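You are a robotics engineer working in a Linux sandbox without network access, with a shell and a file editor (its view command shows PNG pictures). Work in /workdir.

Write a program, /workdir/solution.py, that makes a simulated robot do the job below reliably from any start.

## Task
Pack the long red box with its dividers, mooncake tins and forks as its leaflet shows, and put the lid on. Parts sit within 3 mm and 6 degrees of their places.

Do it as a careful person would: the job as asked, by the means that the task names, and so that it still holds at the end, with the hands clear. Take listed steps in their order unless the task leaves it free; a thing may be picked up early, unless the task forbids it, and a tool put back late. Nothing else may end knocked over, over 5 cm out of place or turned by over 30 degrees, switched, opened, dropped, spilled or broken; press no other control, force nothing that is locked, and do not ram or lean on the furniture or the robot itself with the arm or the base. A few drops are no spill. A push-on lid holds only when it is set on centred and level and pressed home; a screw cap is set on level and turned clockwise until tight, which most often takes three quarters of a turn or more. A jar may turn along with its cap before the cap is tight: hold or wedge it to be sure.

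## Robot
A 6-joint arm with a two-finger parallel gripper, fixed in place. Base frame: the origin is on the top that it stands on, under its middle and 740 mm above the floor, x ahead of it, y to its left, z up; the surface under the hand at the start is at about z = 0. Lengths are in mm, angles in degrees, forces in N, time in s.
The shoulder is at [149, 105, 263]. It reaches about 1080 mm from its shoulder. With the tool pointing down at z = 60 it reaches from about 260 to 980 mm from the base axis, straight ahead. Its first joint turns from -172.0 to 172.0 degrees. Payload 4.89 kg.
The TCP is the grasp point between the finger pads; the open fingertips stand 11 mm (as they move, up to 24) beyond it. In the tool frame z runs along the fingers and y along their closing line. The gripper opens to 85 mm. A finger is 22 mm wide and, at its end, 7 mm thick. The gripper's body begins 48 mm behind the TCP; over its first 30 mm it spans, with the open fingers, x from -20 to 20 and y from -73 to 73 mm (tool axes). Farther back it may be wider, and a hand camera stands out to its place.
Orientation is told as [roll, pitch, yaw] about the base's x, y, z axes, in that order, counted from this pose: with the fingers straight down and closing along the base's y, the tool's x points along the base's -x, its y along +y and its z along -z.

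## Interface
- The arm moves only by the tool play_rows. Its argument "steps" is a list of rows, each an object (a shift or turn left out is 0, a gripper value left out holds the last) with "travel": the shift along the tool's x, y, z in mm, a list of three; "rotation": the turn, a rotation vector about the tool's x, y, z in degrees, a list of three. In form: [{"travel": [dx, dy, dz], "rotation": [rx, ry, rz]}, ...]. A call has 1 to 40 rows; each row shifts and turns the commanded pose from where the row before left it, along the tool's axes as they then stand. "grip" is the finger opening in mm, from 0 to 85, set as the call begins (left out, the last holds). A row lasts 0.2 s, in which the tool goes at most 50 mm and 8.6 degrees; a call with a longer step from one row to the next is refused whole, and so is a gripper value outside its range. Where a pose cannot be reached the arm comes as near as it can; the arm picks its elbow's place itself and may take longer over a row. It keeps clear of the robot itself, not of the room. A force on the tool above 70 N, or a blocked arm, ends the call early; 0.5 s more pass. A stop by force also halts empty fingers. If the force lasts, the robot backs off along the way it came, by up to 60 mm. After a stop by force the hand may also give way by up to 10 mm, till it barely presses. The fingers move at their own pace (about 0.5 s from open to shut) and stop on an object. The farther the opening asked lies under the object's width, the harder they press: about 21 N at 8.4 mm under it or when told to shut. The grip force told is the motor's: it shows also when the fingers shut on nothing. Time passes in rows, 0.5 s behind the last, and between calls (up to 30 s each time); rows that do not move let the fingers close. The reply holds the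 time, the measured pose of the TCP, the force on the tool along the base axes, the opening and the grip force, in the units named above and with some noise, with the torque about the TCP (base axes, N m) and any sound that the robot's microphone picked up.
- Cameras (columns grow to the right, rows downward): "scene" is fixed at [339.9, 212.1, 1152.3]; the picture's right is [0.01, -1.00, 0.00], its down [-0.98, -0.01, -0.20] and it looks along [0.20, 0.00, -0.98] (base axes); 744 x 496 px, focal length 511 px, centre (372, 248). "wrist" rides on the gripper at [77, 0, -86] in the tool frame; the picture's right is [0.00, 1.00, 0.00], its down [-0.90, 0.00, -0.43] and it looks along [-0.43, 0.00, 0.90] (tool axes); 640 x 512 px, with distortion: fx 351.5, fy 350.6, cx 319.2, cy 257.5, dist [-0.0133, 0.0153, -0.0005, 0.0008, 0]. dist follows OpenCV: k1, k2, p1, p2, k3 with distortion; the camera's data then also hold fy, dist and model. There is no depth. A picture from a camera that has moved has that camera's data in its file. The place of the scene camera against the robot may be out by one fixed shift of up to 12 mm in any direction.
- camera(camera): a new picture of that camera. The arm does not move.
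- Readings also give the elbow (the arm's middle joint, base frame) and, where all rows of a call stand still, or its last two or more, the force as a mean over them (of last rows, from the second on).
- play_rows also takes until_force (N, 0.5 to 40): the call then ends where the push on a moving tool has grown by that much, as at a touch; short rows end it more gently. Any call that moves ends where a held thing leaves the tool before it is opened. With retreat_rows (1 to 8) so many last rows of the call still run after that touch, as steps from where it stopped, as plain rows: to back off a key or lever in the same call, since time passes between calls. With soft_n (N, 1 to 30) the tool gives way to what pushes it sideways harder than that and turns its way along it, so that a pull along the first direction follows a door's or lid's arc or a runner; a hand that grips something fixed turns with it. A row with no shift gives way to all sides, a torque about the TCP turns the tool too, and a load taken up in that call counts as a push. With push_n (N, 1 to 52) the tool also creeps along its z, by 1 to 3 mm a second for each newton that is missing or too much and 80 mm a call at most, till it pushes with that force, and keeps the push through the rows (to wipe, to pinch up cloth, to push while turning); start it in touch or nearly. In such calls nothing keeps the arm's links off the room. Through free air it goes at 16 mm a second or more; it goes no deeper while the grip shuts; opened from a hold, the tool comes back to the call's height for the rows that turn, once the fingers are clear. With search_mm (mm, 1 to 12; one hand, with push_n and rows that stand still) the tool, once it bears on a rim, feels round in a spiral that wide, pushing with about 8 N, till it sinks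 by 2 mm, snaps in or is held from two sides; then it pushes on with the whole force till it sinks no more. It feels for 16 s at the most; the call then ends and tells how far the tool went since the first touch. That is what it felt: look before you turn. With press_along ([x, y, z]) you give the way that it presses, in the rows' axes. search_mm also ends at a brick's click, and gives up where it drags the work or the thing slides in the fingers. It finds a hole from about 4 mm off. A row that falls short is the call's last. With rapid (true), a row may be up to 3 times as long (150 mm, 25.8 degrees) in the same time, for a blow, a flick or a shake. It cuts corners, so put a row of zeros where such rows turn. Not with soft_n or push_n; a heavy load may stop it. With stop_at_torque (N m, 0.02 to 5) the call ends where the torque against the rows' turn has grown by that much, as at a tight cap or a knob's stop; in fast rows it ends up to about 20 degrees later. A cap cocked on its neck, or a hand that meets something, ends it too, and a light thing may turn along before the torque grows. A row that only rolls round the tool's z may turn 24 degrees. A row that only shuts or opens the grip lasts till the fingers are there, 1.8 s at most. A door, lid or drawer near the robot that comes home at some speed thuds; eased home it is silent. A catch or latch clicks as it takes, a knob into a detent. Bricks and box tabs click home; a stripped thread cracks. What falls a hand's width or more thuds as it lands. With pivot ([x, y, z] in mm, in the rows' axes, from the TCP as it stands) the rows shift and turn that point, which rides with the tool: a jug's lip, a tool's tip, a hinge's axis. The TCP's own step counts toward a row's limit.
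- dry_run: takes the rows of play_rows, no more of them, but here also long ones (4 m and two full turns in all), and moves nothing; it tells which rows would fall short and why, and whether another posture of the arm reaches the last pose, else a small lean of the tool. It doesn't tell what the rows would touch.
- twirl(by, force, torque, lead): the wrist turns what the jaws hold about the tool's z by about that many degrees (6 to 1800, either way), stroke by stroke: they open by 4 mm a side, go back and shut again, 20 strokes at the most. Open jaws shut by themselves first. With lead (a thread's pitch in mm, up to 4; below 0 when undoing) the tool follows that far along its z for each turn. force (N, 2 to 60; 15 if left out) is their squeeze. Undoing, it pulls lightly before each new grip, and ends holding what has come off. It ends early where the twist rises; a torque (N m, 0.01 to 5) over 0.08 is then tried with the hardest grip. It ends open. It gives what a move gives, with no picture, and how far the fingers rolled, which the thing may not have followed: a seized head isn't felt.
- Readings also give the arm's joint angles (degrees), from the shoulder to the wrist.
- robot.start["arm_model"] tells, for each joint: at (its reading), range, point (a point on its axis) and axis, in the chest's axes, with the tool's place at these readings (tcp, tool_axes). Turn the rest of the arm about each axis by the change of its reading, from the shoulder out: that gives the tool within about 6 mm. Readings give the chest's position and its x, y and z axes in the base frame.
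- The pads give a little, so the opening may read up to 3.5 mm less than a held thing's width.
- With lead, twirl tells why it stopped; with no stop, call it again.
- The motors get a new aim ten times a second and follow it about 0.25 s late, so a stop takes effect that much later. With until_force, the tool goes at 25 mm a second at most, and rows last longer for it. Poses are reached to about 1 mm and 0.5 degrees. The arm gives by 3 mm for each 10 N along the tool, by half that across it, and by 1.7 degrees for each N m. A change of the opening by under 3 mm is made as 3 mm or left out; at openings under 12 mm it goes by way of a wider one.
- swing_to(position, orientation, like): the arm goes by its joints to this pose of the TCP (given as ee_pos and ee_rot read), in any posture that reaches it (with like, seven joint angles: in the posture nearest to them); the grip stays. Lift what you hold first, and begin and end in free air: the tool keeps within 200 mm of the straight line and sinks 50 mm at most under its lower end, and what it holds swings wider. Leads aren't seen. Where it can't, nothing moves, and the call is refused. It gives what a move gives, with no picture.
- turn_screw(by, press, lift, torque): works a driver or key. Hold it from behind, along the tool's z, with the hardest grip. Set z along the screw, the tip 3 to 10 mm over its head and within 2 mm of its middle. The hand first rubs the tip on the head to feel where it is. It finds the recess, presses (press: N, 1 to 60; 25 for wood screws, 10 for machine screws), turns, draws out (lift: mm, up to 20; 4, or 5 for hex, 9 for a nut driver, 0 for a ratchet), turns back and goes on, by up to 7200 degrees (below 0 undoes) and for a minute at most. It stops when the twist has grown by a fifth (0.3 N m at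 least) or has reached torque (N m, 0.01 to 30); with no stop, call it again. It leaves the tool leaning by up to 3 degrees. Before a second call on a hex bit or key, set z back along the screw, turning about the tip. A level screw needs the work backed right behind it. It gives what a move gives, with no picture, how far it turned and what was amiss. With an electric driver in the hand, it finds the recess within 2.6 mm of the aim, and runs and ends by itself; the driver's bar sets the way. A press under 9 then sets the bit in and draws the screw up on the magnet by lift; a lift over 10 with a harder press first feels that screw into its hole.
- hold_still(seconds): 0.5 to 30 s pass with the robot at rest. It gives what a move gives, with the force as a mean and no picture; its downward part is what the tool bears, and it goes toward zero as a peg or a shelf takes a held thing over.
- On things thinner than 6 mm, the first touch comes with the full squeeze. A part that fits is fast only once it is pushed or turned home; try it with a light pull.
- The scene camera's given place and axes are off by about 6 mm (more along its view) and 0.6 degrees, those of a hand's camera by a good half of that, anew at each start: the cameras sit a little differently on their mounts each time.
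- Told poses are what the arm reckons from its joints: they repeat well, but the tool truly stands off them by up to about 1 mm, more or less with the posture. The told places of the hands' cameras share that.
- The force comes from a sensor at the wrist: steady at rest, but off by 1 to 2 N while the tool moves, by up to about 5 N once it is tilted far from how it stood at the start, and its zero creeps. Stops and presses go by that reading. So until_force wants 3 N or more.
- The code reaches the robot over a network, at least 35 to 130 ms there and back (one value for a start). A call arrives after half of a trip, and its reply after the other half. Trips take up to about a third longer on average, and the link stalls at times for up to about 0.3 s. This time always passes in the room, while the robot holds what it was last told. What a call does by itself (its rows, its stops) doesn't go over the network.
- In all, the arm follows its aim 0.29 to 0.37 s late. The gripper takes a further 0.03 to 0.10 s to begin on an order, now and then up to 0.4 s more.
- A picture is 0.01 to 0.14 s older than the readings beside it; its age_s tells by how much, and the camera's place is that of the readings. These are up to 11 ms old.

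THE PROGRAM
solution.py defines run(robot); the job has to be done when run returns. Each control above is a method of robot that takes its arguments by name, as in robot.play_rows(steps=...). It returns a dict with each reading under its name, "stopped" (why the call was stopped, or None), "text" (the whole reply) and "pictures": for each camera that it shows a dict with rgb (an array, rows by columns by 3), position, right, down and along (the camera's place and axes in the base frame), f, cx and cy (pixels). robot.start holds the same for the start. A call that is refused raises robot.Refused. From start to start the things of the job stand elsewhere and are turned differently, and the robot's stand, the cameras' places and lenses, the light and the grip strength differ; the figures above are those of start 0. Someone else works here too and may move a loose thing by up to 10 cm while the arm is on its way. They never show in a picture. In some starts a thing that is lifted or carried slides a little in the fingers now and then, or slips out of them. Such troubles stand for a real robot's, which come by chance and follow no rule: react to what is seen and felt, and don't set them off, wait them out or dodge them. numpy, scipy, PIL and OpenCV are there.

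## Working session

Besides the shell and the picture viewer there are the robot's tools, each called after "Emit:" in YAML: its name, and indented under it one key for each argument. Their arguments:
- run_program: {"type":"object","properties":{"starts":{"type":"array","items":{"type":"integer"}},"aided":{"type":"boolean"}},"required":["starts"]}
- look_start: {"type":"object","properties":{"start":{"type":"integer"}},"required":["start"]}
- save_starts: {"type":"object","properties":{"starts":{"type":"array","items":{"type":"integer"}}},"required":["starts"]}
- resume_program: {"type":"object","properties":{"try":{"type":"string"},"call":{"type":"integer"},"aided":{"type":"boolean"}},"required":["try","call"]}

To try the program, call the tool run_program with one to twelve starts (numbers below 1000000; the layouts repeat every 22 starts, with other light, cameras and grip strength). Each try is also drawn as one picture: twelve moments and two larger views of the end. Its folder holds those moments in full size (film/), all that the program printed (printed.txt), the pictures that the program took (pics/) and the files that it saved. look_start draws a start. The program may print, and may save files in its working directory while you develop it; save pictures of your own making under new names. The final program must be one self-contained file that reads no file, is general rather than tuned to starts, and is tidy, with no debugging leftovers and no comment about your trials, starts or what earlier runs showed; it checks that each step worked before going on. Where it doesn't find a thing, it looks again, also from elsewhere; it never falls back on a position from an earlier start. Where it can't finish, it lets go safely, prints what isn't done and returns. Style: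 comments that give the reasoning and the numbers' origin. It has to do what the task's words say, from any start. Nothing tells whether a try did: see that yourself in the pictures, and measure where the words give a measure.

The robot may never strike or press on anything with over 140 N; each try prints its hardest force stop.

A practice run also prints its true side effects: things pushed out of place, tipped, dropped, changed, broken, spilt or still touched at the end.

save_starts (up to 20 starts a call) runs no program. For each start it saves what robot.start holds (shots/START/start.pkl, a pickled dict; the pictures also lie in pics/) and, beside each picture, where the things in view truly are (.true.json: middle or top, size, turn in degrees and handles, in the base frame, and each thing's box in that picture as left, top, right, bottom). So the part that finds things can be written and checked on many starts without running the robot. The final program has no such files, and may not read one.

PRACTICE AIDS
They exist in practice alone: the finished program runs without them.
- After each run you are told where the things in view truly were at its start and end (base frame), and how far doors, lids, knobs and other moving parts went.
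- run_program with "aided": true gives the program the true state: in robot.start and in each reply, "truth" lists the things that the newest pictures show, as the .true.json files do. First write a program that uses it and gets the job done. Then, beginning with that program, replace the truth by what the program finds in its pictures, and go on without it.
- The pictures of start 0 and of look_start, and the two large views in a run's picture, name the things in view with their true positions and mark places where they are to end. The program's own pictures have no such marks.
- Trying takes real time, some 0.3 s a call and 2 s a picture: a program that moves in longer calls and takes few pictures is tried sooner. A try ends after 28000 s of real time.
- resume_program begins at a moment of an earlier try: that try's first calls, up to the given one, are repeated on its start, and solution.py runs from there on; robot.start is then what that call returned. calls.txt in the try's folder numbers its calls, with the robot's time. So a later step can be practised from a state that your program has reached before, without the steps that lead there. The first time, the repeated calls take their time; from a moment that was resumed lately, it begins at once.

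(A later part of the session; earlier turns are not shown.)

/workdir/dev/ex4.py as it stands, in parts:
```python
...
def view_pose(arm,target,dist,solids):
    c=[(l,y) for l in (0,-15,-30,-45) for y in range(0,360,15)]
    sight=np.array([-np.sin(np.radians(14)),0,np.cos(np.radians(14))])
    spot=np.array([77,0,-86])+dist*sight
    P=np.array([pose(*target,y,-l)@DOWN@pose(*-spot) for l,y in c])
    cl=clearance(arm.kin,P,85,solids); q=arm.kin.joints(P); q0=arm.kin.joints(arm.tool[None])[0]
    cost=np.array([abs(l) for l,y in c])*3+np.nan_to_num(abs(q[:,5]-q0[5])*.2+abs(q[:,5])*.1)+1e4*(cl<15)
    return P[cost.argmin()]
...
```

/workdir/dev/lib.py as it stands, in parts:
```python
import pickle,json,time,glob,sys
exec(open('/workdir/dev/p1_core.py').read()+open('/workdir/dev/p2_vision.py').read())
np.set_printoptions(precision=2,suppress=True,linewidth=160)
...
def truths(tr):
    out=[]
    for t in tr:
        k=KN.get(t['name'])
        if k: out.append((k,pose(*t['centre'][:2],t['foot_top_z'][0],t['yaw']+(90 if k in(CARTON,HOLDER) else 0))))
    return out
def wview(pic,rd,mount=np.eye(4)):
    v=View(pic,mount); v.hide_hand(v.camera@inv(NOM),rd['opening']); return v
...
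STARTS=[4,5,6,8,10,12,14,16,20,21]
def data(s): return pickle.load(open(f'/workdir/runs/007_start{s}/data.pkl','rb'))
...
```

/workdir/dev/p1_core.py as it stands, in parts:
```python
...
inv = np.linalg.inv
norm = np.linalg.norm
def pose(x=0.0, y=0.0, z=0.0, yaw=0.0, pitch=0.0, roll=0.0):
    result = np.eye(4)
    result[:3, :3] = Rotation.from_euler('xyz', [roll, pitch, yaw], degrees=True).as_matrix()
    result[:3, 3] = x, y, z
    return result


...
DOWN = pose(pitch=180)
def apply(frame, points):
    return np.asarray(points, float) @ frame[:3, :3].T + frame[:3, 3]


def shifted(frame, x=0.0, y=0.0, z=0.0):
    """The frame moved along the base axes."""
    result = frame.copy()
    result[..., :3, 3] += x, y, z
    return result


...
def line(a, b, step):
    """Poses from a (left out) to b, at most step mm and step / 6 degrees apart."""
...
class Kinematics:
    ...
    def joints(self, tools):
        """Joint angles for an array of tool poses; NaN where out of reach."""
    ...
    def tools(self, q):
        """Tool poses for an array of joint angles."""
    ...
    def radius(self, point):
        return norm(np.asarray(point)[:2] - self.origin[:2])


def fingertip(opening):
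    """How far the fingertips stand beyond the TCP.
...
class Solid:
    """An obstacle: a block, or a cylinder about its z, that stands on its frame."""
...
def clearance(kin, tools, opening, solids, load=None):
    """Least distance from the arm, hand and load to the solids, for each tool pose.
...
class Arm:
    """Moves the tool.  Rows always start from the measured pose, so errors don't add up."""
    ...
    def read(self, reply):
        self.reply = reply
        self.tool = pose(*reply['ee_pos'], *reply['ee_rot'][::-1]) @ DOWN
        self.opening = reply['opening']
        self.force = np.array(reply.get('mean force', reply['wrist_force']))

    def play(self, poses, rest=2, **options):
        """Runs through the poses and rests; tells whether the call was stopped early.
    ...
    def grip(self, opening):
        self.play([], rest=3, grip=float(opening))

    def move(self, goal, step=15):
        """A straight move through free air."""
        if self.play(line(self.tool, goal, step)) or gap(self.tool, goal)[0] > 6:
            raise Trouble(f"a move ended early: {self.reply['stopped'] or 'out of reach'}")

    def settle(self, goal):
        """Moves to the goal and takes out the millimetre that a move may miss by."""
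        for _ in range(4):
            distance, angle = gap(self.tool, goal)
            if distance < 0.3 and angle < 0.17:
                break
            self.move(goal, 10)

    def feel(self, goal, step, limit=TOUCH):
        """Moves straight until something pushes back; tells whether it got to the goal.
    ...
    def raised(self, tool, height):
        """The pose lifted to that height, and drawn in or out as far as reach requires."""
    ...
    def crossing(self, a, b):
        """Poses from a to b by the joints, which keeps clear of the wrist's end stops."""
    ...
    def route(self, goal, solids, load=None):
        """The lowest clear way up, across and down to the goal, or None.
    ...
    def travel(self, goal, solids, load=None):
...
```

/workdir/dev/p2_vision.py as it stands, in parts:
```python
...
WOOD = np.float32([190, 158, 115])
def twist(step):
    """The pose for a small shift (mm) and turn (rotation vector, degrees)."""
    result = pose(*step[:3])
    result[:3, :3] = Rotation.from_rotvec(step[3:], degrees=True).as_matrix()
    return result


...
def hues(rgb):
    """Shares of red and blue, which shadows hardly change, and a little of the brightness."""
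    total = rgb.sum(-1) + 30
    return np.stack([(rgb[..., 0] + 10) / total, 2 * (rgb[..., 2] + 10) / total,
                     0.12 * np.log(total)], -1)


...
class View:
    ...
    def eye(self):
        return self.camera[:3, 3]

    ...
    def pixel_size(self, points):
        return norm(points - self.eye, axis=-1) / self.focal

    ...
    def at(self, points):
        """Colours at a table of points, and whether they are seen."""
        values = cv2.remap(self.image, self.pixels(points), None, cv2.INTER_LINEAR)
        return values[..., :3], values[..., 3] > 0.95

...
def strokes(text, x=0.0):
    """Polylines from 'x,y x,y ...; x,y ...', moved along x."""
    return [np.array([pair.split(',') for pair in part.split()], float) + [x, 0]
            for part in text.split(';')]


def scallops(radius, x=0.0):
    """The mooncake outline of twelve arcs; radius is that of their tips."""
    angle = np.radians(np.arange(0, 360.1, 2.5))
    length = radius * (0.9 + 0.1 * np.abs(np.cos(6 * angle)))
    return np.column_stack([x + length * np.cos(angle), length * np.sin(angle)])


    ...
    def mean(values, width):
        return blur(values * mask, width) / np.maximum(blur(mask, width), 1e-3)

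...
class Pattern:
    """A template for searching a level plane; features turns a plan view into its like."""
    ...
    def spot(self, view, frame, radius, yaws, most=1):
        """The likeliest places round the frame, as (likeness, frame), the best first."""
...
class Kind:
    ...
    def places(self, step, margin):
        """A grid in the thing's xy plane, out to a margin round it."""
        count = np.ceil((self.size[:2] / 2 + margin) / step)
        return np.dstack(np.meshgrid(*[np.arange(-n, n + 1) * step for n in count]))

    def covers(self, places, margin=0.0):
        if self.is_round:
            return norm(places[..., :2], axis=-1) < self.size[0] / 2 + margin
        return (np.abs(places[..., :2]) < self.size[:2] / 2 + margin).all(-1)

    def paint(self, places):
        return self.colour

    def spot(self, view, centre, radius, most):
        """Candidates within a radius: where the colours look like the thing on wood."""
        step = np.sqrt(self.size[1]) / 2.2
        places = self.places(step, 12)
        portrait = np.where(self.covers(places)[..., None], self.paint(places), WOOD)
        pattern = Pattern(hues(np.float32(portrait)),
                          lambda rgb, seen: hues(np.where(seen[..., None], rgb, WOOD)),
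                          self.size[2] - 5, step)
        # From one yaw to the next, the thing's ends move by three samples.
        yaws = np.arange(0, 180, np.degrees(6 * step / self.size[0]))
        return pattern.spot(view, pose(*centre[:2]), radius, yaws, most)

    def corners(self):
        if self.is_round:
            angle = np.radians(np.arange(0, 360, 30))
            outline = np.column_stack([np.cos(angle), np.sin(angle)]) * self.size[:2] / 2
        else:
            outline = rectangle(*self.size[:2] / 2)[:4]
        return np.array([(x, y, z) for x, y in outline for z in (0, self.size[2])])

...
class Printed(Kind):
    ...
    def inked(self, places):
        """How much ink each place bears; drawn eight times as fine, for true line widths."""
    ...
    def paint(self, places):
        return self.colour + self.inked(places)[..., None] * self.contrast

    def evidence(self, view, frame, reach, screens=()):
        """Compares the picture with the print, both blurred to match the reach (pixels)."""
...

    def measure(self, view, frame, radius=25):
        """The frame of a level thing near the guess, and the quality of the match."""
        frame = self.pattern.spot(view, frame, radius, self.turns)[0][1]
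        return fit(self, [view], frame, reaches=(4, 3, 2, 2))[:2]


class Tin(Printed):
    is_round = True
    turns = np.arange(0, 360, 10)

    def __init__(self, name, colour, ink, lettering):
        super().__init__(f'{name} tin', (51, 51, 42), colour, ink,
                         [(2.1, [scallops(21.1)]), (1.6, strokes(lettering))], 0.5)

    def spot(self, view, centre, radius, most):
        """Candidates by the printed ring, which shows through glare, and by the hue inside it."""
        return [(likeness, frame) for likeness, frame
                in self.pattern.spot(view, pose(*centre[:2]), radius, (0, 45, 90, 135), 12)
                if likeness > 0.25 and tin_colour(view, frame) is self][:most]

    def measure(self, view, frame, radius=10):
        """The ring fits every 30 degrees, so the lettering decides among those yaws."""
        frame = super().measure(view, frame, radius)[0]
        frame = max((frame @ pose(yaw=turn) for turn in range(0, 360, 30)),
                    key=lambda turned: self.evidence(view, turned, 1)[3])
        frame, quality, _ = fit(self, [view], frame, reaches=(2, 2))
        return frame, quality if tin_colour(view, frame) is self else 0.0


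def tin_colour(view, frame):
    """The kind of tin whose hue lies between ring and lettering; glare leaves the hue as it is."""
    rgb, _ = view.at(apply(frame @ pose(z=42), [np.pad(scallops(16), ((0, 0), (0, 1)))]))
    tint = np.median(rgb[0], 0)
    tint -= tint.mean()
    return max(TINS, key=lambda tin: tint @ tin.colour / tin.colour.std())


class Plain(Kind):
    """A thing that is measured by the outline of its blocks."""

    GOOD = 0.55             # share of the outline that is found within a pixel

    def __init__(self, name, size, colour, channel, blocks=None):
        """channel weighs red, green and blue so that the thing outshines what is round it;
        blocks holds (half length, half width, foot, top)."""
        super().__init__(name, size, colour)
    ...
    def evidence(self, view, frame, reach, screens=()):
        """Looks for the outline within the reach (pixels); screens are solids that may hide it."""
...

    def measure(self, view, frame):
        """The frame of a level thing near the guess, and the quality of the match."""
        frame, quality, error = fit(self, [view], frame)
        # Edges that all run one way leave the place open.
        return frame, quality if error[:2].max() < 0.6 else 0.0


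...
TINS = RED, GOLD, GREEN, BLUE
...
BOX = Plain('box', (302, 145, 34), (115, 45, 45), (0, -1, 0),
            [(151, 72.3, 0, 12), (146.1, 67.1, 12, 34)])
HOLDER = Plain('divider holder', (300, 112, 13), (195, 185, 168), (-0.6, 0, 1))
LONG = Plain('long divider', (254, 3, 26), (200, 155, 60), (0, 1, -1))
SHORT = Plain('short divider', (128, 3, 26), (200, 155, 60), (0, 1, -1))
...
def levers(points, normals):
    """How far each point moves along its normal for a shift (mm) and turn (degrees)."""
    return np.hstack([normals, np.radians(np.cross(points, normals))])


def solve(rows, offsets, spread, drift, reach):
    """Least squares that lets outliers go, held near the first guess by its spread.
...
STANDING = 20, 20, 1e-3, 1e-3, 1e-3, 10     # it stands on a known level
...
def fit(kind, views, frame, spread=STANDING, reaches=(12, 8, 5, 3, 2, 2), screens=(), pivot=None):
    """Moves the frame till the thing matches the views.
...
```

View /tmp/m.png

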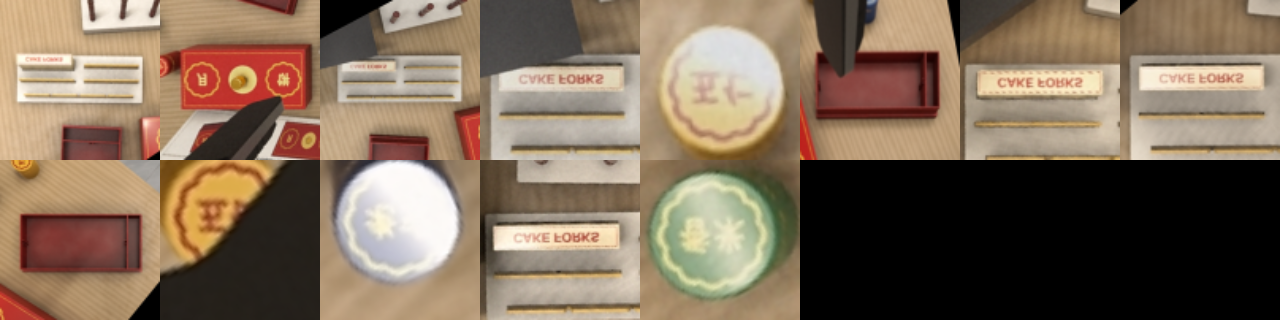

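```bash
cd /workdir/dev; python - <<'E'
s=open('p2_vision.py').read()
a=s.index("    def paint(self, places):\n        return self.colour\n"); b=s.index("    def corners(self):")
s=s[:a]+s[b:]
s=s.replace('''    def paint(self, places):
        return self.colour + self.inked(places)[..., None] * self.contrast

''','')
s=s.replace('''    def measure(self, view, frame, radius=25):
        """The frame of a level thing near the guess, and the quality of the match."""
        frame = self.pattern.spot(view, frame, radius, self.turns)[0][1]
        return fit(self, [view], frame, reaches=(4, 3, 2, 2))[:2]
''','''    def spot(self, view, centre, radius, most):
        """Candidates within a radius of the centre, as (likeness, frame)."""
        return self.pattern.spot(view, pose(*centre[:3]), radius, range(0, 360, 6), most)

    def measure(self, view, frame, radius=12):
        """The frame of a level thing near the guess, and the quality of the match."""
        frame = self.pattern.spot(view, frame, radius, self.turns)[0][1]
        return fit(self, [view], frame, reaches=(4, 3, 2, 2))[:2]
''')
s=s.replace("pose(*centre[:2]), radius, (0, 45, 90, 135), 12)","pose(*centre[:3]), radius, (0, 45, 90, 135), 12)")
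s=s.replace("def measure(self, view, frame, radius=10):","def measure(self, view, frame, radius=12):")
s=s.replace('''    def measure(self, view, frame):
''','''    def spot(self, view, centre, radius, most):
        """Candidates within a radius: where the colours look like the thing on wood."""
        step = np.sqrt(self.size[1]) / 2.2
        portrait = np.where(self.covers(self.places(step, 12))[..., None], self.colour, WOOD)
        pattern = Pattern(hues(portrait), lambda rgb, seen: hues(np.where(seen[..., None], rgb, WOOD)),
                          0.65 * self.size[2], step)
        # From one yaw to the next, the thing's ends move by three samples.
        yaws = np.arange(0, 180, np.degrees(6 * step / self.size[0]))
        return pattern.spot(view, pose(*centre[:3]), radius, yaws, most)

    def measure(self, view, frame):
''')
s+='''

def calibrate(views, box):
    """The wrist camera's true pose against the told one, and the box's frame.

    The box is seen from several sides, and only the right mounting makes the
    views agree.  The mounting is off by some 4 mm and 0.4 degrees.
    """
    mount, drift = np.eye(4), np.zeros(12)
    for reach in (14, 10, 6, 3, 2, 2):
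        rows, offsets, quality = [], [], []
        for view in views:
            view.camera = view.told @ mount
            points, normals, offset, share = BOX.evidence(view, box, reach)
            seen = inv(view.camera) @ box
            rows.append(np.hstack([levers(points, normals),
                                   -levers(apply(seen, points), normals @ seen[:3, :3].T)]))
            offsets.append(offset)
            quality.append(share)
        step, _ = solve(np.vstack(rows), np.concatenate(offsets), STANDING + (4, 4, 4, 0.4, 0.4, 0.4),
                        drift, reach)
        box, mount, drift = box @ twist(step[:6]), mount @ twist(step[6:]), drift + step
    for view in views:
        view.camera = view.told @ mount
    return mount, box, min(quality)


def partition_shown(view, box):
    """How clearly the light top edge of the fork bay's partition shows at the box's +x end."""
    x, y = np.meshgrid(PARTITION + np.array([-4, 0, 4]), np.arange(-55, 56, 5))
    rgb, seen = view.at(apply(box, np.dstack([x, y, np.full(x.shape, BOX.size[2])])))
    ridge = rgb[:, 1, 0] - rgb[:, ::2, 0].max(1)
    return np.median(np.where(seen.all(1), ridge, 0))
'''
s=s.replace("HOLDER = Plain(","PARTITION = 112.8           # x of the wall between the box's main bay and its fork bay\nHOLDER = Plain(")
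open('p2_vision.py','w').write(s)
E
cat > v4.py <<'E'
from lib import *
M={}
for s in STARTS:
    d=data(s); T=truths(d['start']['truth']); B=[f for k,f in T if k is BOX][0]
    V=[wview(sh['pic'],sh['reading']) for sh in d['shots'] if sh['name']=='cal']
    B2=[f for sh in d['shots'] if sh['name']=='cal' for k,f in truths(sh['truth']) if k is BOX][-1]
    t0=time.time(); m,b,q=calibrate(V,B@pose(4,-3,0,1)); t1=time.time()-t0
    M[s]=m
    Vo=[wview(sh['pic'],sh['reading']) for sh in d['shots'] if sh['name']=='o_box']
    m2,b2,q2=calibrate(V+Vo,b); M[s]=m2
    tw=lambda m: np.r_[m[:3,3],Rotation.from_matrix(m[:3,:3]).as_rotvec(degrees=True)]
    print(s,len(V),tw(m),tw(m2),round(q,2),round(q2,2),'box err',tw(inv(B)@b)[[0,1,5]],round(t1,2))
    print('    single',[tw(inv(b2)@BOX.measure(v,b2)[0])[[0,1,5]] for v in V+Vo],[ (round(partition_shown(v,b2)),round(partition_shown(v,b2@pose(yaw=180)))) for v in V])
    o='    '
    for sh in d['shots']:
        if sh['name'] in('tin','carton','lid','hold'):
            v=wview(sh['pic'],sh['reading'],m2)
            for k,f in truths(sh['truth']):
                if sh['name'] in k.name or (sh['name']=='hold' and k in(LONG,SHORT)):
                    if v.pixel_size(f[:3,3])>.9 or not v.at(apply(f,[[[0,0,k.size[2]]]]))[1].all(): continue
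                    g,q=k.measure(v,f@pose(2,-2,0,1)); e=tw(inv(f)@g); o+=f'{k.name[:3]}{q:.2f}({e[0]:.1f},{e[1]:.1f},{e[5]:.1f}) '
    print(o)
pickle.dump(M,open('/tmp/mounts.pkl','wb'))
E
python v4.py
```

```text
4 4 [ 2.97 -2.87  3.4   0.07 -0.2  -0.14] [ 2.26 -2.76  3.35  0.09  0.03 -0.64] 0.97 0.97 box err [-0.23 -0.25 -0.14] 0.1
    single [array([-0.05, -0.06,  0.  ]), array([-0.42,  0.06, -0.05]), array([ 0.06, -0.07,  0.01]), array([ 0.06,  0.12, -0.01]), array([ 0.25, -0.  ,  0.  ])] [(103, -4), (86, -2), (102, -5), (82, -3)]
    gol0.97(1.0,-2.2,0.9) blu0.96(0.0,-0.3,0.9) red0.97(1.8,0.7,0.7) gol0.97(-1.1,-1.0,0.9) gre0.97(-0.4,-0.2,0.8) red0.98(-0.1,2.4,0.2) gre0.97(0.2,-0.1,0.2) lon0.94(0.2,-0.7,0.1) sho0.50(-0.3,-1.4,0.2) sho0.60(0.3,0.9,0.1) sho0.60(1.2,1.1,0.2) div0.68(0.3,-1.5,-0.2) lid0.93(1.2,-0.4,0.7) 
5 4 [-0.77  0.17  0.78 -0.02  0.29 -0.07] [-0.84  0.23  0.71 -0.    0.32 -0.14] 0.89 0.88 box err [ 1.29  0.96 -0.38] 0.1
    single [array([0.04, 0.11, 0.03]), array([ 0.01, -0.1 ,  0.02]), array([-0.16,  0.09, -0.05]), array([ 0.35, -0.3 , -0.07]), array([0.23, 0.04, 0.07])] [(91, -11), (92, -5), (88, -11), (107, -9)]
    blu0.96(0.9,-1.4,0.1) gol0.95(-0.4,-2.7,0.1) gre0.96(-0.4,-1.5,0.2) lon0.49(1.3,0.8,-0.0) sho1.00(-5.7,0.9,-0.1) sho0.98(1.9,0.6,-0.0) sho0.36(1.6,-3.4,-2.9) div0.95(1.6,0.7,-0.0) for0.80(0.7,0.9,0.1) lid0.89(0.4,-1.2,0.2) 
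6 3 [-2.93 -0.19 -1.7   0.38  0.27  0.2 ] [-1.4  -0.66 -1.82  0.3  -0.19  1.11] 0.96 0.95 box err [-0.63  0.34  0.39] 0.09
    single [array([ 0.02, -0.03, -0.01]), array([ 0.22,  0.08, -0.06]), array([-0.09, -0.03,  0.03]), array([0.09, 0.04, 0.02])] [(86, -2), (83, -4), (80, -4)]
    red0.93(-0.6,-0.6,-1.2) gol0.96(0.0,-2.4,-1.4) gre0.86(0.3,1.7,-0.7) lon1.00(-0.2,0.4,-0.5) sho0.51(-0.6,1.8,-0.5) sho0.55(-0.7,-0.4,-0.6) sho0.30(-0.9,-5.5,-5.5) div0.76(-1.0,0.1,-0.5) for0.92(0.0,0.2,-0.5) lid0.91(0.6,-1.3,-0.5) 
8 4 [ 3.61 -0.39 -5.59 -0.34 -0.53 -0.05] [ 1.92 -1.1  -5.65 -0.47 -0.05 -0.9 ] 1.0 0.97 box err [-1.19 -0.82 -0.03] 0.1
    single [array([ 0.01,  0.07, -0.01]), array([-0.38, -0.15, -0.01]), array([0.17, 0.06, 0.03]), array([-0.3 , -0.05, -0.02]), array([-0.12, -0.04, -0.05])] [(95, -4), (89, -3), (87, -4), (82, -2)]
    red0.96(-0.2,-0.4,0.9) gol0.96(1.3,1.4,-0.1) gol0.93(0.1,1.1,0.4) lon0.75(0.9,-0.8,0.7) sho0.55(1.0,-1.4,0.8) sho0.62(1.5,0.2,0.7) sho0.62(1.7,0.2,0.7) div0.58(0.5,-3.3,0.6) for0.92(1.0,-0.3,0.7) lid0.95(0.1,1.0,0.5) 
10 4 [ 2.44 -0.99  3.    0.05  0.31  0.17] [ 2.39 -0.47  2.92  0.16  0.35  0.03] 0.88 0.86 box err [ 0.57  0.47 -0.58] 0.11
    single [array([-0.15,  0.09,  0.04]), array([ 0.07, -0.05,  0.01]), array([0.01, 0.13, 0.  ]), array([-0.01, -0.15, -0.07]), array([-1.01, -0.2 ,  0.03])] [(68, -2), (47, -2), (73, -4), (58, -2)]
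    red0.98(-0.1,-1.6,0.2) red0.97(0.5,2.5,-0.1) blu0.94(0.4,-0.3,-0.3) lon0.54(-0.6,-1.0,-0.2) sho0.54(-0.9,-1.4,-0.2) sho0.59(-0.0,-1.6,-0.3) sho0.59(-0.8,-1.8,-0.3) div0.61(-0.5,-2.8,-0.3) for0.94(-0.9,-0.4,-0.3) lid0.95(0.1,-0.4,0.3) 
12 4 [ 0.44  0.41 -3.01  0.08 -0.22 -0.09] [-1.06 -0.04 -3.12 -0.01  0.21 -0.87] 0.97 0.92 box err [-0.53 -1.11  0.16] 0.1
    single [array([0.02, 0.03, 0.02]), array([0.12, 0.44, 0.2 ]), array([-0.13,  0.02, -0.  ]), array([ 0.21, -0.08, -0.03]), array([ 0.13, -0.03, -0.02])] [(76, -17), (80, -3), (54, -11), (57, -4)]
    red0.98(1.1,2.3,0.5) gol0.96(0.3,1.3,0.1) gre0.97(0.2,0.1,0.4) red0.97(-1.4,2.6,0.5) gre0.97(-1.8,0.8,0.9) lon0.65(-1.3,0.3,1.1) sho0.55(-1.2,-0.2,1.1) sho0.58(-1.0,1.3,0.9) sho0.59(-0.2,1.0,1.0) div0.58(-1.1,-1.1,0.9) for0.91(-0.3,0.6,0.9) lid0.95(-1.5,-1.1,0.4) 
14 4 [-0.26  3.17 -4.22 -0.17  0.24  0.09] [-0.46  2.58 -4.33 -0.28  0.33 -0.13] 1.0 0.91 box err [-0.36  0.54  0.08] 0.09
    single [array([ 0.02, -0.42,  0.12]), array([ 0.03, -0.01,  0.04]), array([-0.24, -0.23, -0.18]), array([ 0.01, -0.01, -0.03]), array([-4.78,  0.19,  0.08])] [(73, -2), (66, -2), (78, -4), (64, -1)]
    red0.97(0.9,-0.4,0.2) gol0.96(0.1,0.0,-0.1) gre0.95(-0.0,-0.9,0.6) red0.97(-1.4,-0.0,0.6) gol0.96(0.6,0.4,-0.0) blu0.96(-1.0,-0.1,0.3) gol0.90(-0.4,-0.5,-0.2) lon0.53(0.8,0.4,-0.1) sho0.49(2.0,-0.0,-0.2) sho0.49(0.5,0.6,-0.2) sho0.47(0.8,0.4,-0.3) div0.60(1.2,-2.8,-0.1) for0.89(0.9,0.6,-0.1) lid0.94(-0.8,0.8,0.6) 
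16 3 [-0.27  1.92 -6.12  0.06  0.21  0.1 ] [-0.37  1.86 -6.18  0.05  0.21  0.2 ] 1.0 1.0 box err [ 0.78 -0.88 -0.29] 0.08
    single [array([-0.01,  0.  ,  0.06]), array([-0.04, -0.18,  0.01]), array([-0.  , -0.01, -0.05]), array([ 0.08, -0.01, -0.04])] [(73, -2), (86, -3), (87, -2)]
    red0.00(-0.7,0.8,-0.2) gre0.97(-0.4,-0.8,0.3) gre0.98(1.2,1.1,-0.7) blu0.95(-0.3,-0.8,0.1) blu0.97(-1.4,-0.5,-0.2) lon0.63(0.7,-1.2,-0.3) sho0.60(0.7,-0.1,-0.3) sho0.55(1.2,-0.7,-0.4) div0.59(1.0,-3.1,-0.3) for0.93(-0.0,0.9,-0.6) lid0.96(0.8,0.9,-0.1) 
20 4 [ 0.6   2.97  0.8  -0.11 -0.29 -0.12] [-0.68  1.4   0.6  -0.42  0.02 -0.53] 0.96 0.88 box err [ 0.28 -0.03 -0.86] 0.09
    single [array([ 0.13,  0.01, -0.01]), array([ 0.23,  0.  , -0.04]), array([0.  , 0.05, 0.01]), array([-0.68, -0.05,  0.03]), array([-0.23, -0.28,  0.07])] [(78, -4), (83, -2), (77, -2), (86, -8)]
    red0.97(1.2,-0.2,-0.0) gol0.96(0.3,-1.4,-0.1) gre0.96(1.0,0.3,-0.2) red0.96(-0.6,0.6,-0.6) gol0.96(-0.1,-1.0,-0.2) gre0.96(0.7,0.3,-0.7) gre0.96(0.5,-0.1,-0.1) blu0.93(0.1,0.4,-0.6) lon0.66(0.4,0.5,-0.3) sho0.49(-0.2,0.5,-0.2) sho0.00(2.0,-2.1,3.5) sho0.24(-0.3,-4.6,-5.6) div0.94(0.5,0.7,-0.2) lid0.90(0.7,-0.9,-0.4) 
21 4 [ 1.36 -1.88  1.82 -0.3   0.21  0.1 ] [ 2.18 -2.51  1.72 -0.43 -0.04  0.57] 0.97 0.95 box err [ 0.22  0.01 -0.13] 0.1
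    single [array([ 0.01,  0.05, -0.08]), array([ 0.05, -0.05,  0.01]), array([-0.14,  0.08, -0.01]), array([-0.05, -0.2 ,  0.08]), array([ 0.17,  0.13, -0.01])] [(63, -2), (73, -2), (93, -3), (75, -2)]
    gre0.97(-0.8,0.5,-1.2) gre0.98(-1.5,-1.3,-0.5) blu0.96(-0.8,-0.4,-0.6) red0.98(0.6,1.9,-0.5) gol0.97(-0.2,-0.2,-1.1) blu0.97(1.7,-1.3,-0.8) lon0.49(-1.8,-0.2,-1.1) sho0.49(-2.3,0.6,-1.0) sho0.47(-1.5,-0.9,-1.1) sho0.47(-2.1,-0.9,-1.0) div0.79(-2.5,-0.9,-1.2) for0.93(0.2,0.1,-0.2) lid0.91(1.2,-0.6,-0.5) 
```

```bash
cd /workdir/dev; python - <<'E'
s=open('p2_vision.py').read()
a=s.index("class Tin(Printed):"); b=s.index("class Plain(Kind):")
s=s[:a]+'''class Tin(Printed):
    GOOD = 0.8              # a tin gives 0.85 to 0.99, the ring of another kind up to 0.7
    is_round = True
    turns = np.arange(0, 360, 10)

    def __init__(self, name, colour, ink, lettering):
        super().__init__(f'{name} tin', (51, 51, 42), colour, ink,
                         [(2.1, [scallops(21.1)]), (1.6, strokes(lettering))], 0.5)

    def has_hue(self, view, frame):
        """Whether the ground inside the ring has about this tin's hue, which glare leaves as it is."""
        ground = np.pad(scallops(16.5), ((0, 0), (0, 1)), constant_values=self.size[2])
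        tint = np.median(view.at(apply(frame, [ground]))[0][0], 0)
        return tint.std() > 3 and np.corrcoef(tint, self.colour)[0, 1] > 0.5

    def spot(self, view, centre, radius, most):
        hits = self.pattern.spot(view, pose(*centre[:3]), radius, (0, 45, 90, 135), 12)
        return [hit for hit in hits if hit[0] > 0.25 and self.has_hue(view, hit[1])][:most]

    def measure(self, view, frame, radius=12):
        """The ring fits every 30 degrees and every kind of tin, so the lettering decides."""
        frame = super().measure(view, frame, radius)[0]
        rivals = [(tin, frame @ pose(yaw=turn))
                  for tin in TINS if tin.has_hue(view, frame) for turn in range(0, 360, 30)]
        tin, frame = max(rivals, key=lambda rival: rival[0].evidence(view, rival[1], 1)[3],
                         default=(None, frame))
        return fit(self, [view], frame, reaches=(2, 2))[:2] if tin is self else (frame, 0.0)


'''+s[b:]
open('p2_vision.py','w').write(s)
E
cat > ex5.py <<'E'
def run(robot):
    arm=Arm(robot); T={}
    for t in robot.start['truth']: T.setdefault(t['name'],[]).append(t)
    F=lambda t: pose(*t['centre'][:2],t['foot_top_z'][0],t['yaw'])
    C=F(T['fork carton'][0])@pose(yaw=90)
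    D=min((F(t) for t in T['short gold divider']),key=lambda f:norm(f[:2,3]-C[:2,3]))
    print('carton in divider frame',(inv(D)@C)[:3,3])
    def best(ps):
        q=arm.kin.joints(np.array(ps)); return ps[np.nanargmin(abs(q[:,5]))]
    def tr(name):
        r=robot.camera(camera='wrist'); print('   ',[(t['name'][:5],t['centre'],t['yaw'],t['tilt']) for t in r['truth'] if 'fork' in t['name'] or ('short' in t['name'] and norm(np.array(t['centre'][:2])-D[:2,3])<20)])
    G=best([D@pose(0,0,34,y)@DOWN for y in (0,180)])
    arm.travel(shifted(G,z=60),[])
    for op in (9,12,16,22):
        arm.grip(op); arm.settle(shifted(G,z=30))
        for z in (16,12,9,6,3,0):
            ok=arm.feel(shifted(G,z=z),3); arm.play([],rest=3)
            print('op',op,arm.opening,'tipz',round(arm.tool[2,3]-fingertip(op),1),ok,arm.force)
            if not ok or norm(arm.force)>5: break
        tr('')
        arm.move(shifted(G,z=40))
    G=best([C@pose(0,0,48,y)@DOWN for y in (0,180)])
    arm.move(shifted(arm.tool,z=20)); arm.grip(36); arm.travel(shifted(G,z=40),[]); arm.settle(shifted(G,z=20)); arm.feel(G,4)
    for op in (24,23,22,21,20,19,18):
        arm.grip(op); arm.play([],rest=2); print('ask',op,arm.opening,arm.reply['grip_force'],arm.reply.get('heard'))
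        arm.move(shifted(G,z=12),5); tr(''); arm.feel(G,3); arm.grip(34)
    arm.move(shifted(G,z=60))
    try:
        q=arm.kin.joints(arm.tool[None])
    except Exception as e: print(e)
E
cat p1_core.py ex5.py > ../solution.py; grep -h "out of reach" ../runs/007_start{4,20,6}/*.txt | cut -c1-400 | head
```

```text
TROUBLE carton a move ended early: out of reach
TROUBLE carton a move ended early: out of reach
TROUBLE o_t0 a move ended early: out of reach
TROUBLE tin a move ended early: out of reach
```

Emit:
run_program:
  starts: [6,14]
  aided: true

```text
start 6: the program ran to its end; ended at 177 s after 125 calls; force stops 0; side effects: none; picture: runs/008_start6/film.png
truly, at the start (base frame, mm): long red box middle [392.0, -59.0, 17.0], turned -39.0 degrees; long gold divider middle [542.0, -222.0, 18.0], turned 49.0 degrees; short gold divider middle [520.0, -302.0, 18.0], turned 49.0 degrees; short gold divider middle [618.0, -188.0, 18.0], turned 49.0 degrees; short gold divider middle [644.0, -211.0, 18.0], turned 49.0 degrees; fork carton middle [550.0, -328.0, 28.0], turned -41.0 degrees; red mooncake tin middle [266.0, 396.0, 21.0], turned -173.0 degrees; red mooncake tin middle [427.0, 265.0, 21.0], turned -66.0 degrees; gold mooncake tin middle [284.0, 140.0, 21.0], turned -131.0 degrees; gold mooncake tin middle [472.0, 484.0, 21.0], turned 129.0 degrees; green mooncake tin middle [404.0, 382.0, 21.0], turned 95.0 degrees; green mooncake tin middle [350.0, 223.0, 21.0], turned 66.0 degrees; blue mooncake tin middle [111.0, 439.0, 21.0], turned -20.0 degrees; blue mooncake tin middle [-33.0, 217.0, 21.0], turned -156.0 degrees; long red lid middle [541.0, 79.0, 32.0], turned -45.0 degrees
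truly, at the end (base frame, mm): long red box middle [392.0, -59.0, 17.0], turned -39.0 degrees; long gold divider middle [542.0, -222.0, 18.0], turned 49.0 degrees; short gold divider middle [520.0, -302.0, 18.0], turned 49.0 degrees; short gold divider middle [618.0, -188.0, 18.0], turned 49.0 degrees; short gold divider middle [644.0, -211.0, 18.0], turned 49.0 degrees; fork carton middle [551.0, -329.0, 28.0], turned -41.0 degrees; red mooncake tin middle [266.0, 396.0, 21.0], turned -173.0 degrees; red mooncake tin middle [427.0, 265.0, 21.0], turned -66.0 degrees; gold mooncake tin middle [472.0, 484.0, 21.0], turned 129.0 degrees; green mooncake tin middle [404.0, 382.0, 21.0], turned 95.0 degrees; blue mooncake tin middle [111.0, 439.0, 21.0], turned -20.0 degrees; long red lid middle [541.0, 79.0, 32.0], turned -45.0 degrees; divider holder middle [574.0, -249.0, 7.0], turned -41.0 degrees; lantern post middle [700.0, -318.0, 53.0], turned -45.0 degrees; lantern post middle [749.0, -368.0, 53.0], turned -45.0 degrees; lantern post middle [749.0, -269.0, 53.0], turned -45.0 degrees
carton in divider frame [  0.05932178 -39.69882216   4.        ]
op 9 9.6 tipz 30.3 True [-0.01  0.18  0.81]
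op 9 9.6 tipz 26.7 True [0.2  0.05 0.64]
op 9 9.6 tipz 23.1 True [0.02 0.34 0.84]
op 9 9.6 tipz 21.0 True [0.1  0.   0.72]
op 9 9.6 tipz 17.2 True [0.05 0.02 0.74]
op 9 9.6 tipz 14.3 True [0.32 0.23 0.66]
    [('short', [520.0, -302.0, 18.0], 49.0, 0), ('fork ', [550.0, -328.0, 28.0], -41.0, 0)]
op 12 12.9 tipz 30.2 True [-0.05  0.2   0.61]
op 12 12.9 tipz 26.6 True [0.11 0.4  0.58]
op 12 12.9 tipz 23.5 True [-0.05  0.17  0.47]
op 12 12.9 tipz 20.3 True [-0.05  0.26  0.78]
op 12 12.9 tipz 17.3 True [0.1  0.08 0.79]
op 12 12.9 tipz 14.8 True [-0.04  0.06  0.33]
    [('short', [520.0, -302.0, 18.0], 49.0, 0), ('fork ', [550.0, -328.0, 28.0], -41.0, 0)]
op 16 15.5 tipz 30.4 True [0.04 0.54 0.86]
op 16 15.5 tipz 26.6 True [-0.42  0.53  0.78]
op 16 15.5 tipz 23.4 True [0.04 0.09 0.56]
op 16 15.5 tipz 20.7 True [0.04 0.29 0.64]
op 16 15.5 tipz 18.0 True [0.13 0.57 0.92]
op 16 15.5 tipz 14.4 True [-0.09  0.23  0.93]
    [('short', [520.0, -302.0, 18.0], 49.0, 0), ('fork ', [550.0, -328.0, 28.0], -41.0, 0)]
op 22 21.4 tipz 31.7 True [0.01 0.45 0.82]
op 22 21.4 tipz 26.2 True [0.12 0.32 0.87]
op 22 21.4 tipz 24.2 True [0.16 0.32 0.52]
op 22 21.4 tipz 20.2 True [0.12 0.54 0.98]
op 22 21.4 tipz 18.2 True [-0.17  0.28  0.79]
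op 22 21.4 tipz 14.7 True [-0.15  0.73  0.37]
    [('short', [520.0, -302.0, 18.0], 49.0, 0), ('fork ', [550.0, -328.0, 28.0], -41.0, 0)]
ask 24 24.1 0.1 None
    [('short', [520.0, -302.0, 18.0], 49.0, 0), ('fork ', [550.0, -328.0, 41.0], -41.0, 0)]
ask 23 23.8 2.5 None
    [('short', [520.0, -302.0, 18.0], 49.0, 0), ('fork ', [551.0, -329.0, 41.0], -41.0, 0)]
ask 22 23.8 5.1 None
    [('short', [520.0, -302.0, 18.0], 49.0, 0), ('fork ', [549.0, -328.0, 41.0], -41.0, 0)]
ask 21 23.8 6.6 None
    [('short', [520.0, -302.0, 18.0], 49.0, 0), ('fork ', [550.0, -328.0, 40.0], -41.0, 0)]
ask 20 23.1 10.7 None
    [('short', [520.0, -302.0, 18.0], 49.0, 0), ('fork ', [550.0, -329.0, 40.0], -41.0, 0)]
ask 19 23.1 13.3 None
    [('short', [520.0, -302.0, 18.0], 49.0, 0), ('fork ', [550.0, -329.0, 39.0], -41.0, 1)]
ask 18 22.8 17.4 None
    [('short', [520.0, -302.0, 18.0], 49.0, 0), ('fork ', [550.0, -329.0, 39.0], -41.0, 1)]

start 14: the program crashed; ended at 0 s after 0 calls; force stops 0; side effects: none; picture: runs/008_start14/film.png
truly, at the start (base frame, mm): long red box middle [450.0, 269.0, 17.0], turned -174.0 degrees; long gold divider middle [373.0, -30.0, 18.0], turned -50.0 degrees; short gold divider middle [298.0, 6.0, 18.0], turned -50.0 degrees; short gold divider middle [394.0, -110.0, 18.0], turned -50.0 degrees; short gold divider middle [367.0, -132.0, 18.0], turned -50.0 degrees; fork carton middle [267.0, -20.0, 28.0], turned -140.0 degrees; red mooncake tin middle [779.0, 242.0, 21.0], turned 105.0 degrees; red mooncake tin middle [992.0, 284.0, 21.0], turned 28.0 degrees; gold mooncake tin middle [567.0, 476.0, 21.0], turned 93.0 degrees; gold mooncake tin middle [873.0, 377.0, 21.0], turned -43.0 degrees; green mooncake tin middle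 [928.0, 92.0, 21.0], turned 164.0 degrees; green mooncake tin middle [931.0, 223.0, 21.0], turned 72.0 degrees; blue mooncake tin middle [681.0, 412.0, 21.0], turned 78.0 degrees; blue mooncake tin middle [720.0, 318.0, 21.0], turned 84.0 degrees; long red lid middle [614.0, 49.0, 32.0], turned -142.0 degrees; lantern post middle [347.0, -233.0, 53.0], turned -135.0 degrees
truly, at the end (base frame, mm): long red box middle [450.0, 269.0, 17.0], turned -174.0 degrees; long gold divider middle [373.0, -30.0, 18.0], turned -50.0 degrees; short gold divider middle [298.0, 6.0, 18.0], turned -50.0 degrees; short gold divider middle [394.0, -110.0, 18.0], turned -50.0 degrees; short gold divider middle [367.0, -132.0, 18.0], turned -50.0 degrees; fork carton middle [267.0, -20.0, 28.0], turned -140.0 degrees; red mooncake tin middle [779.0, 242.0, 21.0], turned 105.0 degrees; red mooncake tin middle [992.0, 284.0, 21.0], turned 28.0 degrees; gold mooncake tin middle [567.0, 476.0, 21.0], turned 93.0 degrees; gold mooncake tin middle [873.0, 377.0, 21.0], turned -43.0 degrees; green mooncake tin middle [928.0, 92.0, 21.0], turned 164.0 degrees; green mooncake tin middle [931.0, 223.0, 21.0], turned 72.0 degrees; blue mooncake tin middle [681.0, 412.0, 21.0], turned 78.0 degrees; blue mooncake tin middle [720.0, 318.0, 21.0], turned 84.0 degrees; long red lid middle [614.0, 49.0, 32.0], turned -142.0 degrees; lantern post middle [347.0, -233.0, 53.0], turned -135.0 degrees
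carton in divider frame [-9.26037919e-03 -4.04598556e+01  4.00000000e+00]
Traceback (most recent call last):
  File "solution.py", line 405, in run
    G=best([D@pose(0,0,34,y)@DOWN for y in (0,180)])
  File "solution.py", line 402, in best
    q=arm.kin.joints(np.array(ps)); return ps[np.nanargmin(abs(q[:,5]))]
                                              ~~~~~~~~~~~~^^^^^^^^^^^^^
ValueError: All-NaN slice encountered
```

```bash
cd /workdir; ls runs/007_start4 runs/007_start4/pics | head -30; tail -8 runs/007_start4/calls.txt | cut -c1-300; for s in 5 6 8 10 12 16 21; do echo $s; grep TROUBLE runs/007_start$s/printed.txt; done; cat runs/007_start4/pics/$(ls runs/007_start4/pics | grep json | sed -n 3p)
```

```text
runs/007_start4:
calls.txt
data.pkl
film
film.png
pics
printed.txt
solution.py

runs/007_start4/pics:
000_scene.json
000_scene.png
000_wrist.json
000_wrist.png
003_wrist.json
003_wrist.png
007_wrist.json
007_wrist.png
011_wrist.json
011_wrist.png
014_wrist.json
014_wrist.png
018_wrist.json
018_wrist.png
022_wrist.json
022_wrist.png
025_wrist.json
025_wrist.png
029_wrist.json
029_wrist.png
36 50.6 s camera
37 53.4 s play_rows
38 54.3 s play_rows
39 54.4 s camera
40 55.8 s play_rows
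41 58.6 s play_rows
42 59.6 s play_rows
43 59.7 s camera
5
TROUBLE tin there is no clear way for the arm
6
TROUBLE o_t0 a move ended early: out of reach
TROUBLE tin there is no clear way for the arm
TROUBLE tin a move ended early: out of reach
8
TROUBLE tin there is no clear way for the arm
10
TROUBLE tin there is no clear way for the arm
12
TROUBLE tin there is no clear way for the arm
16
TROUBLE tin there is no clear way for the arm
21
TROUBLE tin there is no clear way for the arm
{"position": [69.4, -375.5, 485.1], "right": [0.0014, 1.0, -0.0001], "down": [0.9019, -0.0012, 0.4319], "along": [0.4319, -0.0007, -0.9019], "f": 351.5, "cx": 319.2, "cy": 257.5, "fy": 350.6, "dist": [-0.0133, 0.0153, -0.0005, 0.0008, 0], "model": "radial", "age_s": 0.023}
```

```bash
cd /workdir/dev; cat > v5.py <<'E'
from lib import *
exec(open('ex4.py').read())
for s in (4,20,6,5,8,10,12,16,21):
    d=data(s)
    class R: start=d['start']
    arm=Arm(R); T={}
    for t in R.start['truth']: T.setdefault(t['name'],[]).append(t)
    F=lambda t: pose(*t['centre'][:2],0,t['yaw'])
    B=F(T['long red box'][0]); L=F(T['long red lid'][0])
    if (inv(L)@B)[1,3]>0: L=L@pose(yaw=180)
    solids=[Solid(L@pose(0,250),(620,220,265)),Solid(pose(),(3000,3000,100))]
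    tins=[t for k,v in T.items() if 'tin' in k for t in v]; tins.sort(key=lambda t:arm.kin.radius(t['centre']))
    def at(name): arm.read([x for x in d['shots'] if x['name']==name][-1]['reading'])
    if s in(4,20): at('hold'); g=view_pose(arm,[*T['fork carton'][0]['centre'][:2],38],220,solids)
    elif s==6: at('o_box'); g=view_pose(arm,[*np.mean([t['centre'][:2] for t in tins[:4]],0),0],500,solids)
    else: at('o_t1'); g=view_pose(arm,[*tins[-1]['centre'][:2],42],200,solids)
    w=arm.route(g,solids)
    print(s,'from',arm.tool[:3,3],arm.kin.joints(arm.tool[None]),'to',g[:3,3],arm.kin.joints(g[None]),clearance(arm.kin,np.array([arm.tool,g]),85,solids),None if w is None else len(w))
    if w is None:
        for h in (200,300,400,500):
            a,b=arm.raised(arm.tool,h),arm.raised(g,h)
            if a is not None and b is not None: print('  ',h,[clearance(arm.kin,l,85,solids).min() for l in (line(arm.tool,a,25),arm.crossing(a,b),line(b,g,25))])
E
python v5.py
```

```text
4 from [ 178.4 -368.7  186.7] [[-92.55  -4.38 135.59 131.39  89.87 117.25]] to [  28.19 -381.19  165.47] [[-115.29   -2.14  137.75  135.61   90.    109.71]] [75.57 54.45] 5
20 from [ 127.9 -348.7  186.5] [[-101.     -9.43  139.8   130.45   90.18  154.2 ]] to [  59.   -263.22  165.47] [[-120.8   -25.74  153.18  127.45   90.    149.2 ]] [75.32 54.45] 4
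6 from [369.3 -20.6 400.2] [[-29.18 -29.84 118.27  88.37  90.31  30.73]] to [135.54 243.37 399.15] [[ 41.01 -39.79 122.22  82.43  90.    26.01]] [190.39 137.22] 11
5 from [401.3 -82.7 399.8] [[-36.18 -23.05 114.8   91.5   89.82 -36.28]] to [508.22 -82.69 150.06] [[nan nan nan nan nan nan]] [156.45   -inf] None
   300 [np.float64(156.4546140772105), np.float64(116.38777165409233), np.float64(-inf)]
   400 [np.float64(156.61343216436276), np.float64(146.1453887009891), np.float64(-inf)]
   500 [np.float64(172.79127491844372), np.float64(223.98579774663636), np.float64(-inf)]
8 from [ 906.7 -302.2  396.4] [[ -27.03   58.54   13.5    86.2    94.35 -162.89]] to [1020.62 -449.    150.06] [[nan nan nan nan nan nan]] [278.54   -inf] None
   400 [np.float64(280.14324657917615), np.float64(242.01620064748002), np.float64(-inf)]
   500 [np.float64(286.73816018780883), np.float64(337.2329219738285), np.float64(-inf)]
10 from [ 836.4 -416.8  398. ] [[ -35.26   52.31   25.28   91.61   96.2  -156.24]] to [ 989.62 -548.    150.06] [[nan nan nan nan nan nan]] [158.76   -inf] None
   400 [np.float64(160.33980131811856), np.float64(161.18415860599825), np.float64(-inf)]
   500 [np.float64(179.22889080133393), np.float64(266.0143775593632), np.float64(-inf)]
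12 from [877.2 125.9 398.5] [[-0.58 54.83 15.35 70.08 90.   -0.68]] to [982.2  148.16 138.97] [[   4.36   75.93   14.8    97.35  103.49 -116.42]] [122.47  25.71] 17
16 from [523.  740.7 397.5] [[ 45.58  54.06  20.41  82.36  77.2  121.3 ]] to [730.62 804.   150.06] [[nan nan nan nan nan nan]] [125.66   -inf] None
   300 [np.float64(125.6612245494893), np.float64(23.985797746636422), np.float64(-inf)]
   400 [np.float64(128.03969780981004), np.float64(124.75954095778899), np.float64(-inf)]
   500 [np.float64(139.77301184540298), np.float64(228.4404753889006), np.float64(-inf)]
21 from [846.7 320.1 397.1] [[  16.8    52.56   23.07   82.78  103.11 -118.93]] to [889.77 376.23 150.06] [[  15.93   74.52   13.18   87.7    90.   -119.07]] [207.88  39.04] 7
```

```bash
cd /workdir/dev; cat > ex6.py <<'E'
def rows_of(last,poses):
    rows=[]
    for t in poses:
        s=inv(last)@t; rows.append({'travel':s[:3,3].tolist(),'rotation':Rotation.from_matrix(s[:3,:3]).as_rotvec(degrees=True).tolist()}); last=t
    return rows
def run(robot):
    arm=Arm(robot); kin=arm.kin; q0=kin.joints(arm.tool[None])[0]
    first=True
    for q2,q3,a,b in ((-2,138,-85,-125),(-25,152,-85,-125),(20,130,-85,-125),(35,100,-85,-125),(-40,122,0,45),(-25,140,0,45),(-15,140,0,45),(-30,150,0,45),(-40,122,100,55)):
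        qa=np.array([a,q2,q3,q2+q3,90,0.])
        Q=np.vstack([np.linspace(q0,qa,7)[1:] if a<50 else np.vstack([np.linspace(q0,[a,0,120,120,90,0],5)[1:],np.linspace([a,0,120,120,90,0],qa,3)[1:]]),np.linspace(qa,[b,*qa[1:]],31)[1:]])
        r=robot.dry_run(steps=rows_of(arm.tool,kin.tools(Q)))
        w=r.get('would fall short')
        if first: print(r['text'][:700]); first=False
        print(q2,q3,kin.tools(Q[-1:])[0,2,3].round(),str(w)[:260]); print('   q1 of rows 7,36',Q[6,0],Q[35,0])
E
cat p1_core.py ex6.py > ../solution.py
```

```text
(no output)
```

Emit:
run_program:
  starts: [4]
  aided: true

```text
start 4: the program ran to its end; ended at 1 s after 9 calls; force stops 0; side effects: none; picture: runs/009_start4/film.png
truly, at the start (base frame, mm): long red box middle [396.0, -155.0, 17.0], turned 7.0 degrees; long gold divider middle [190.0, -375.0, 18.0], turned -87.0 degrees; short gold divider middle [152.0, -302.0, 18.0], turned -87.0 degrees; short gold divider middle [158.0, -452.0, 18.0], turned -87.0 degrees; short gold divider middle [123.0, -453.0, 18.0], turned -87.0 degrees; fork carton middle [45.0, -398.0, 19.0], turned -9.0 degrees; red mooncake tin middle [665.0, -465.0, 21.0], turned -116.0 degrees; red mooncake tin middle [648.0, -237.0, 21.0], turned 2.0 degrees; gold mooncake tin middle [743.0, -71.0, 21.0], turned -147.0 degrees; gold mooncake tin middle [789.0, -369.0, 21.0], turned -41.0 degrees; green mooncake tin middle [514.0, -316.0, 21.0], turned -114.0 degrees; green mooncake tin middle [757.0, -459.0, 21.0], turned 61.0 degrees; blue mooncake tin middle [939.0, -368.0, 21.0], turned -101.0 degrees; blue mooncake tin middle [699.0, -580.0, 21.0], turned -2.0 degrees; long red lid middle [398.0, -449.0, 32.0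], turned 177.0 degrees; divider holder middle [148.0, -377.0, 7.0], turned -177.0 degrees
truly, at the end (base frame, mm): long red box middle [396.0, -155.0, 17.0], turned 7.0 degrees; long gold divider middle [190.0, -375.0, 18.0], turned -87.0 degrees; short gold divider middle [152.0, -302.0, 18.0], turned -87.0 degrees; short gold divider middle [158.0, -452.0, 18.0], turned -87.0 degrees; short gold divider middle [123.0, -453.0, 18.0], turned -87.0 degrees; fork carton middle [45.0, -398.0, 19.0], turned -9.0 degrees; red mooncake tin middle [665.0, -465.0, 21.0], turned -116.0 degrees; red mooncake tin middle [648.0, -237.0, 21.0], turned 2.0 degrees; gold mooncake tin middle [743.0, -71.0, 21.0], turned -147.0 degrees; gold mooncake tin middle [789.0, -369.0, 21.0], turned -41.0 degrees; green mooncake tin middle [514.0, -316.0, 21.0], turned -114.0 degrees; green mooncake tin middle [757.0, -459.0, 21.0], turned 61.0 degrees; blue mooncake tin middle [939.0, -368.0, 21.0], turned -101.0 degrees; blue mooncake tin middle [699.0, -580.0, 21.0], turned -2.0 degrees; long red lid middle [398.0, -449.0, 32.0], turned 177.0 degrees; divider holder middle [148.0, -377.0, 7.0], turned -177.0 degrees
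 (row 23: the arm would meet the robot's body; short by 11.0 mm and 2.0 degrees; no clear posture reaches the last pose from here; it does with the tool turned by [17.0, 25.0, 0.0] degrees about the base axes)
-2 138 164.0 row 23, 24, 25, 26, 27, 28, 29, 30, 31, 32, 33, 34, 35, 36 (row 23: the arm would meet the robot's body; short by 11.0 mm and 2.0 degrees; no clear posture reaches the last pose from here; it does with the tool turned by [17.0, 25.0, 0.0] degrees about the bas
   q1 of rows 7,36 -86.33333333333333 -125.0
-25 152 170.0 row 35, 36 (row 35: the arm would meet the robot's body; short by 6.0 mm and 1.0 degrees; no clear posture reaches the last pose from here; it does with the tool turned by [-9.0, -12.0, 0.0] degrees about the base axes)
   q1 of rows 7,36 -86.33333333333333 -125.0
20 130 81.0 row 25, 26, 27, 28, 29, 30, 31, 32, 33, 34, 35, 36 (row 25: the arm would meet the robot's body; short by 5.0 mm and 1.0 degrees; no clear posture reaches the last pose from here)
   q1 of rows 7,36 -86.33333333333333 -125.0
35 100 92.0 row 28, 29, 30, 31, 32, 33, 34, 35, 36 (row 28: the arm would meet the robot's body; short by 9.0 mm and 1.0 degrees; no clear posture reaches the last pose from here; it does with the tool turned by [17.0, 25.0, 0.0] degrees about the base axes)
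   q1 of rows 7,36 -86.33333333333333 -125.0
-40 122 401.0 row 25, 26, 27, 28, 29, 30, 31, 32, 33, 34, 35, 36 (row 25: the arm would meet the robot's body; short by 7.0 mm and 2.0 degrees; another posture of the arm reaches the last pose)
   q1 of rows 7,36 1.5 45.0
-25 140 240.0 row 28, 29, 30, 31, 32, 33, 34, 35, 36 (row 28: the arm would meet the robot's body; short by 4.0 mm and 1.0 degrees; no clear posture reaches the last pose from here; it does with the tool turned by [-15.0, 0.0, 0.0] degrees about the base axes)
   q1 of rows 7,36 1.5 45.0
-15 140 207.0 None
   q1 of rows 7,36 1.5 45.0
-30 150 193.0 row 27, 28, 29, 30, 31, 32, 33, 34, 35, 36 (row 27: the arm would meet the robot's body; short by 6.0 mm and 1.0 degrees; no clear posture reaches the last pose from here; it does with the tool turned by [-21.0, -21.0, 0.0] degrees about the base axes)
   q1 of rows 7,36 1.5 45.0
-40 122 401.0 row 5, 6, 7, 8, 9, 10, 11, 12, 13, 14, 15, 16, 17, 18, 19, 20, 21, 22, 23, 24, 25, 26, 27, 28, 29, 30, 31, 32, 33, 34, 35, 36 (row 5: the arm would meet the robot's body; short by 99.0 mm and 0.0 degrees; another posture of the arm reaches the last pose)
   q1 of rows 7,36 98.5 55.0
```

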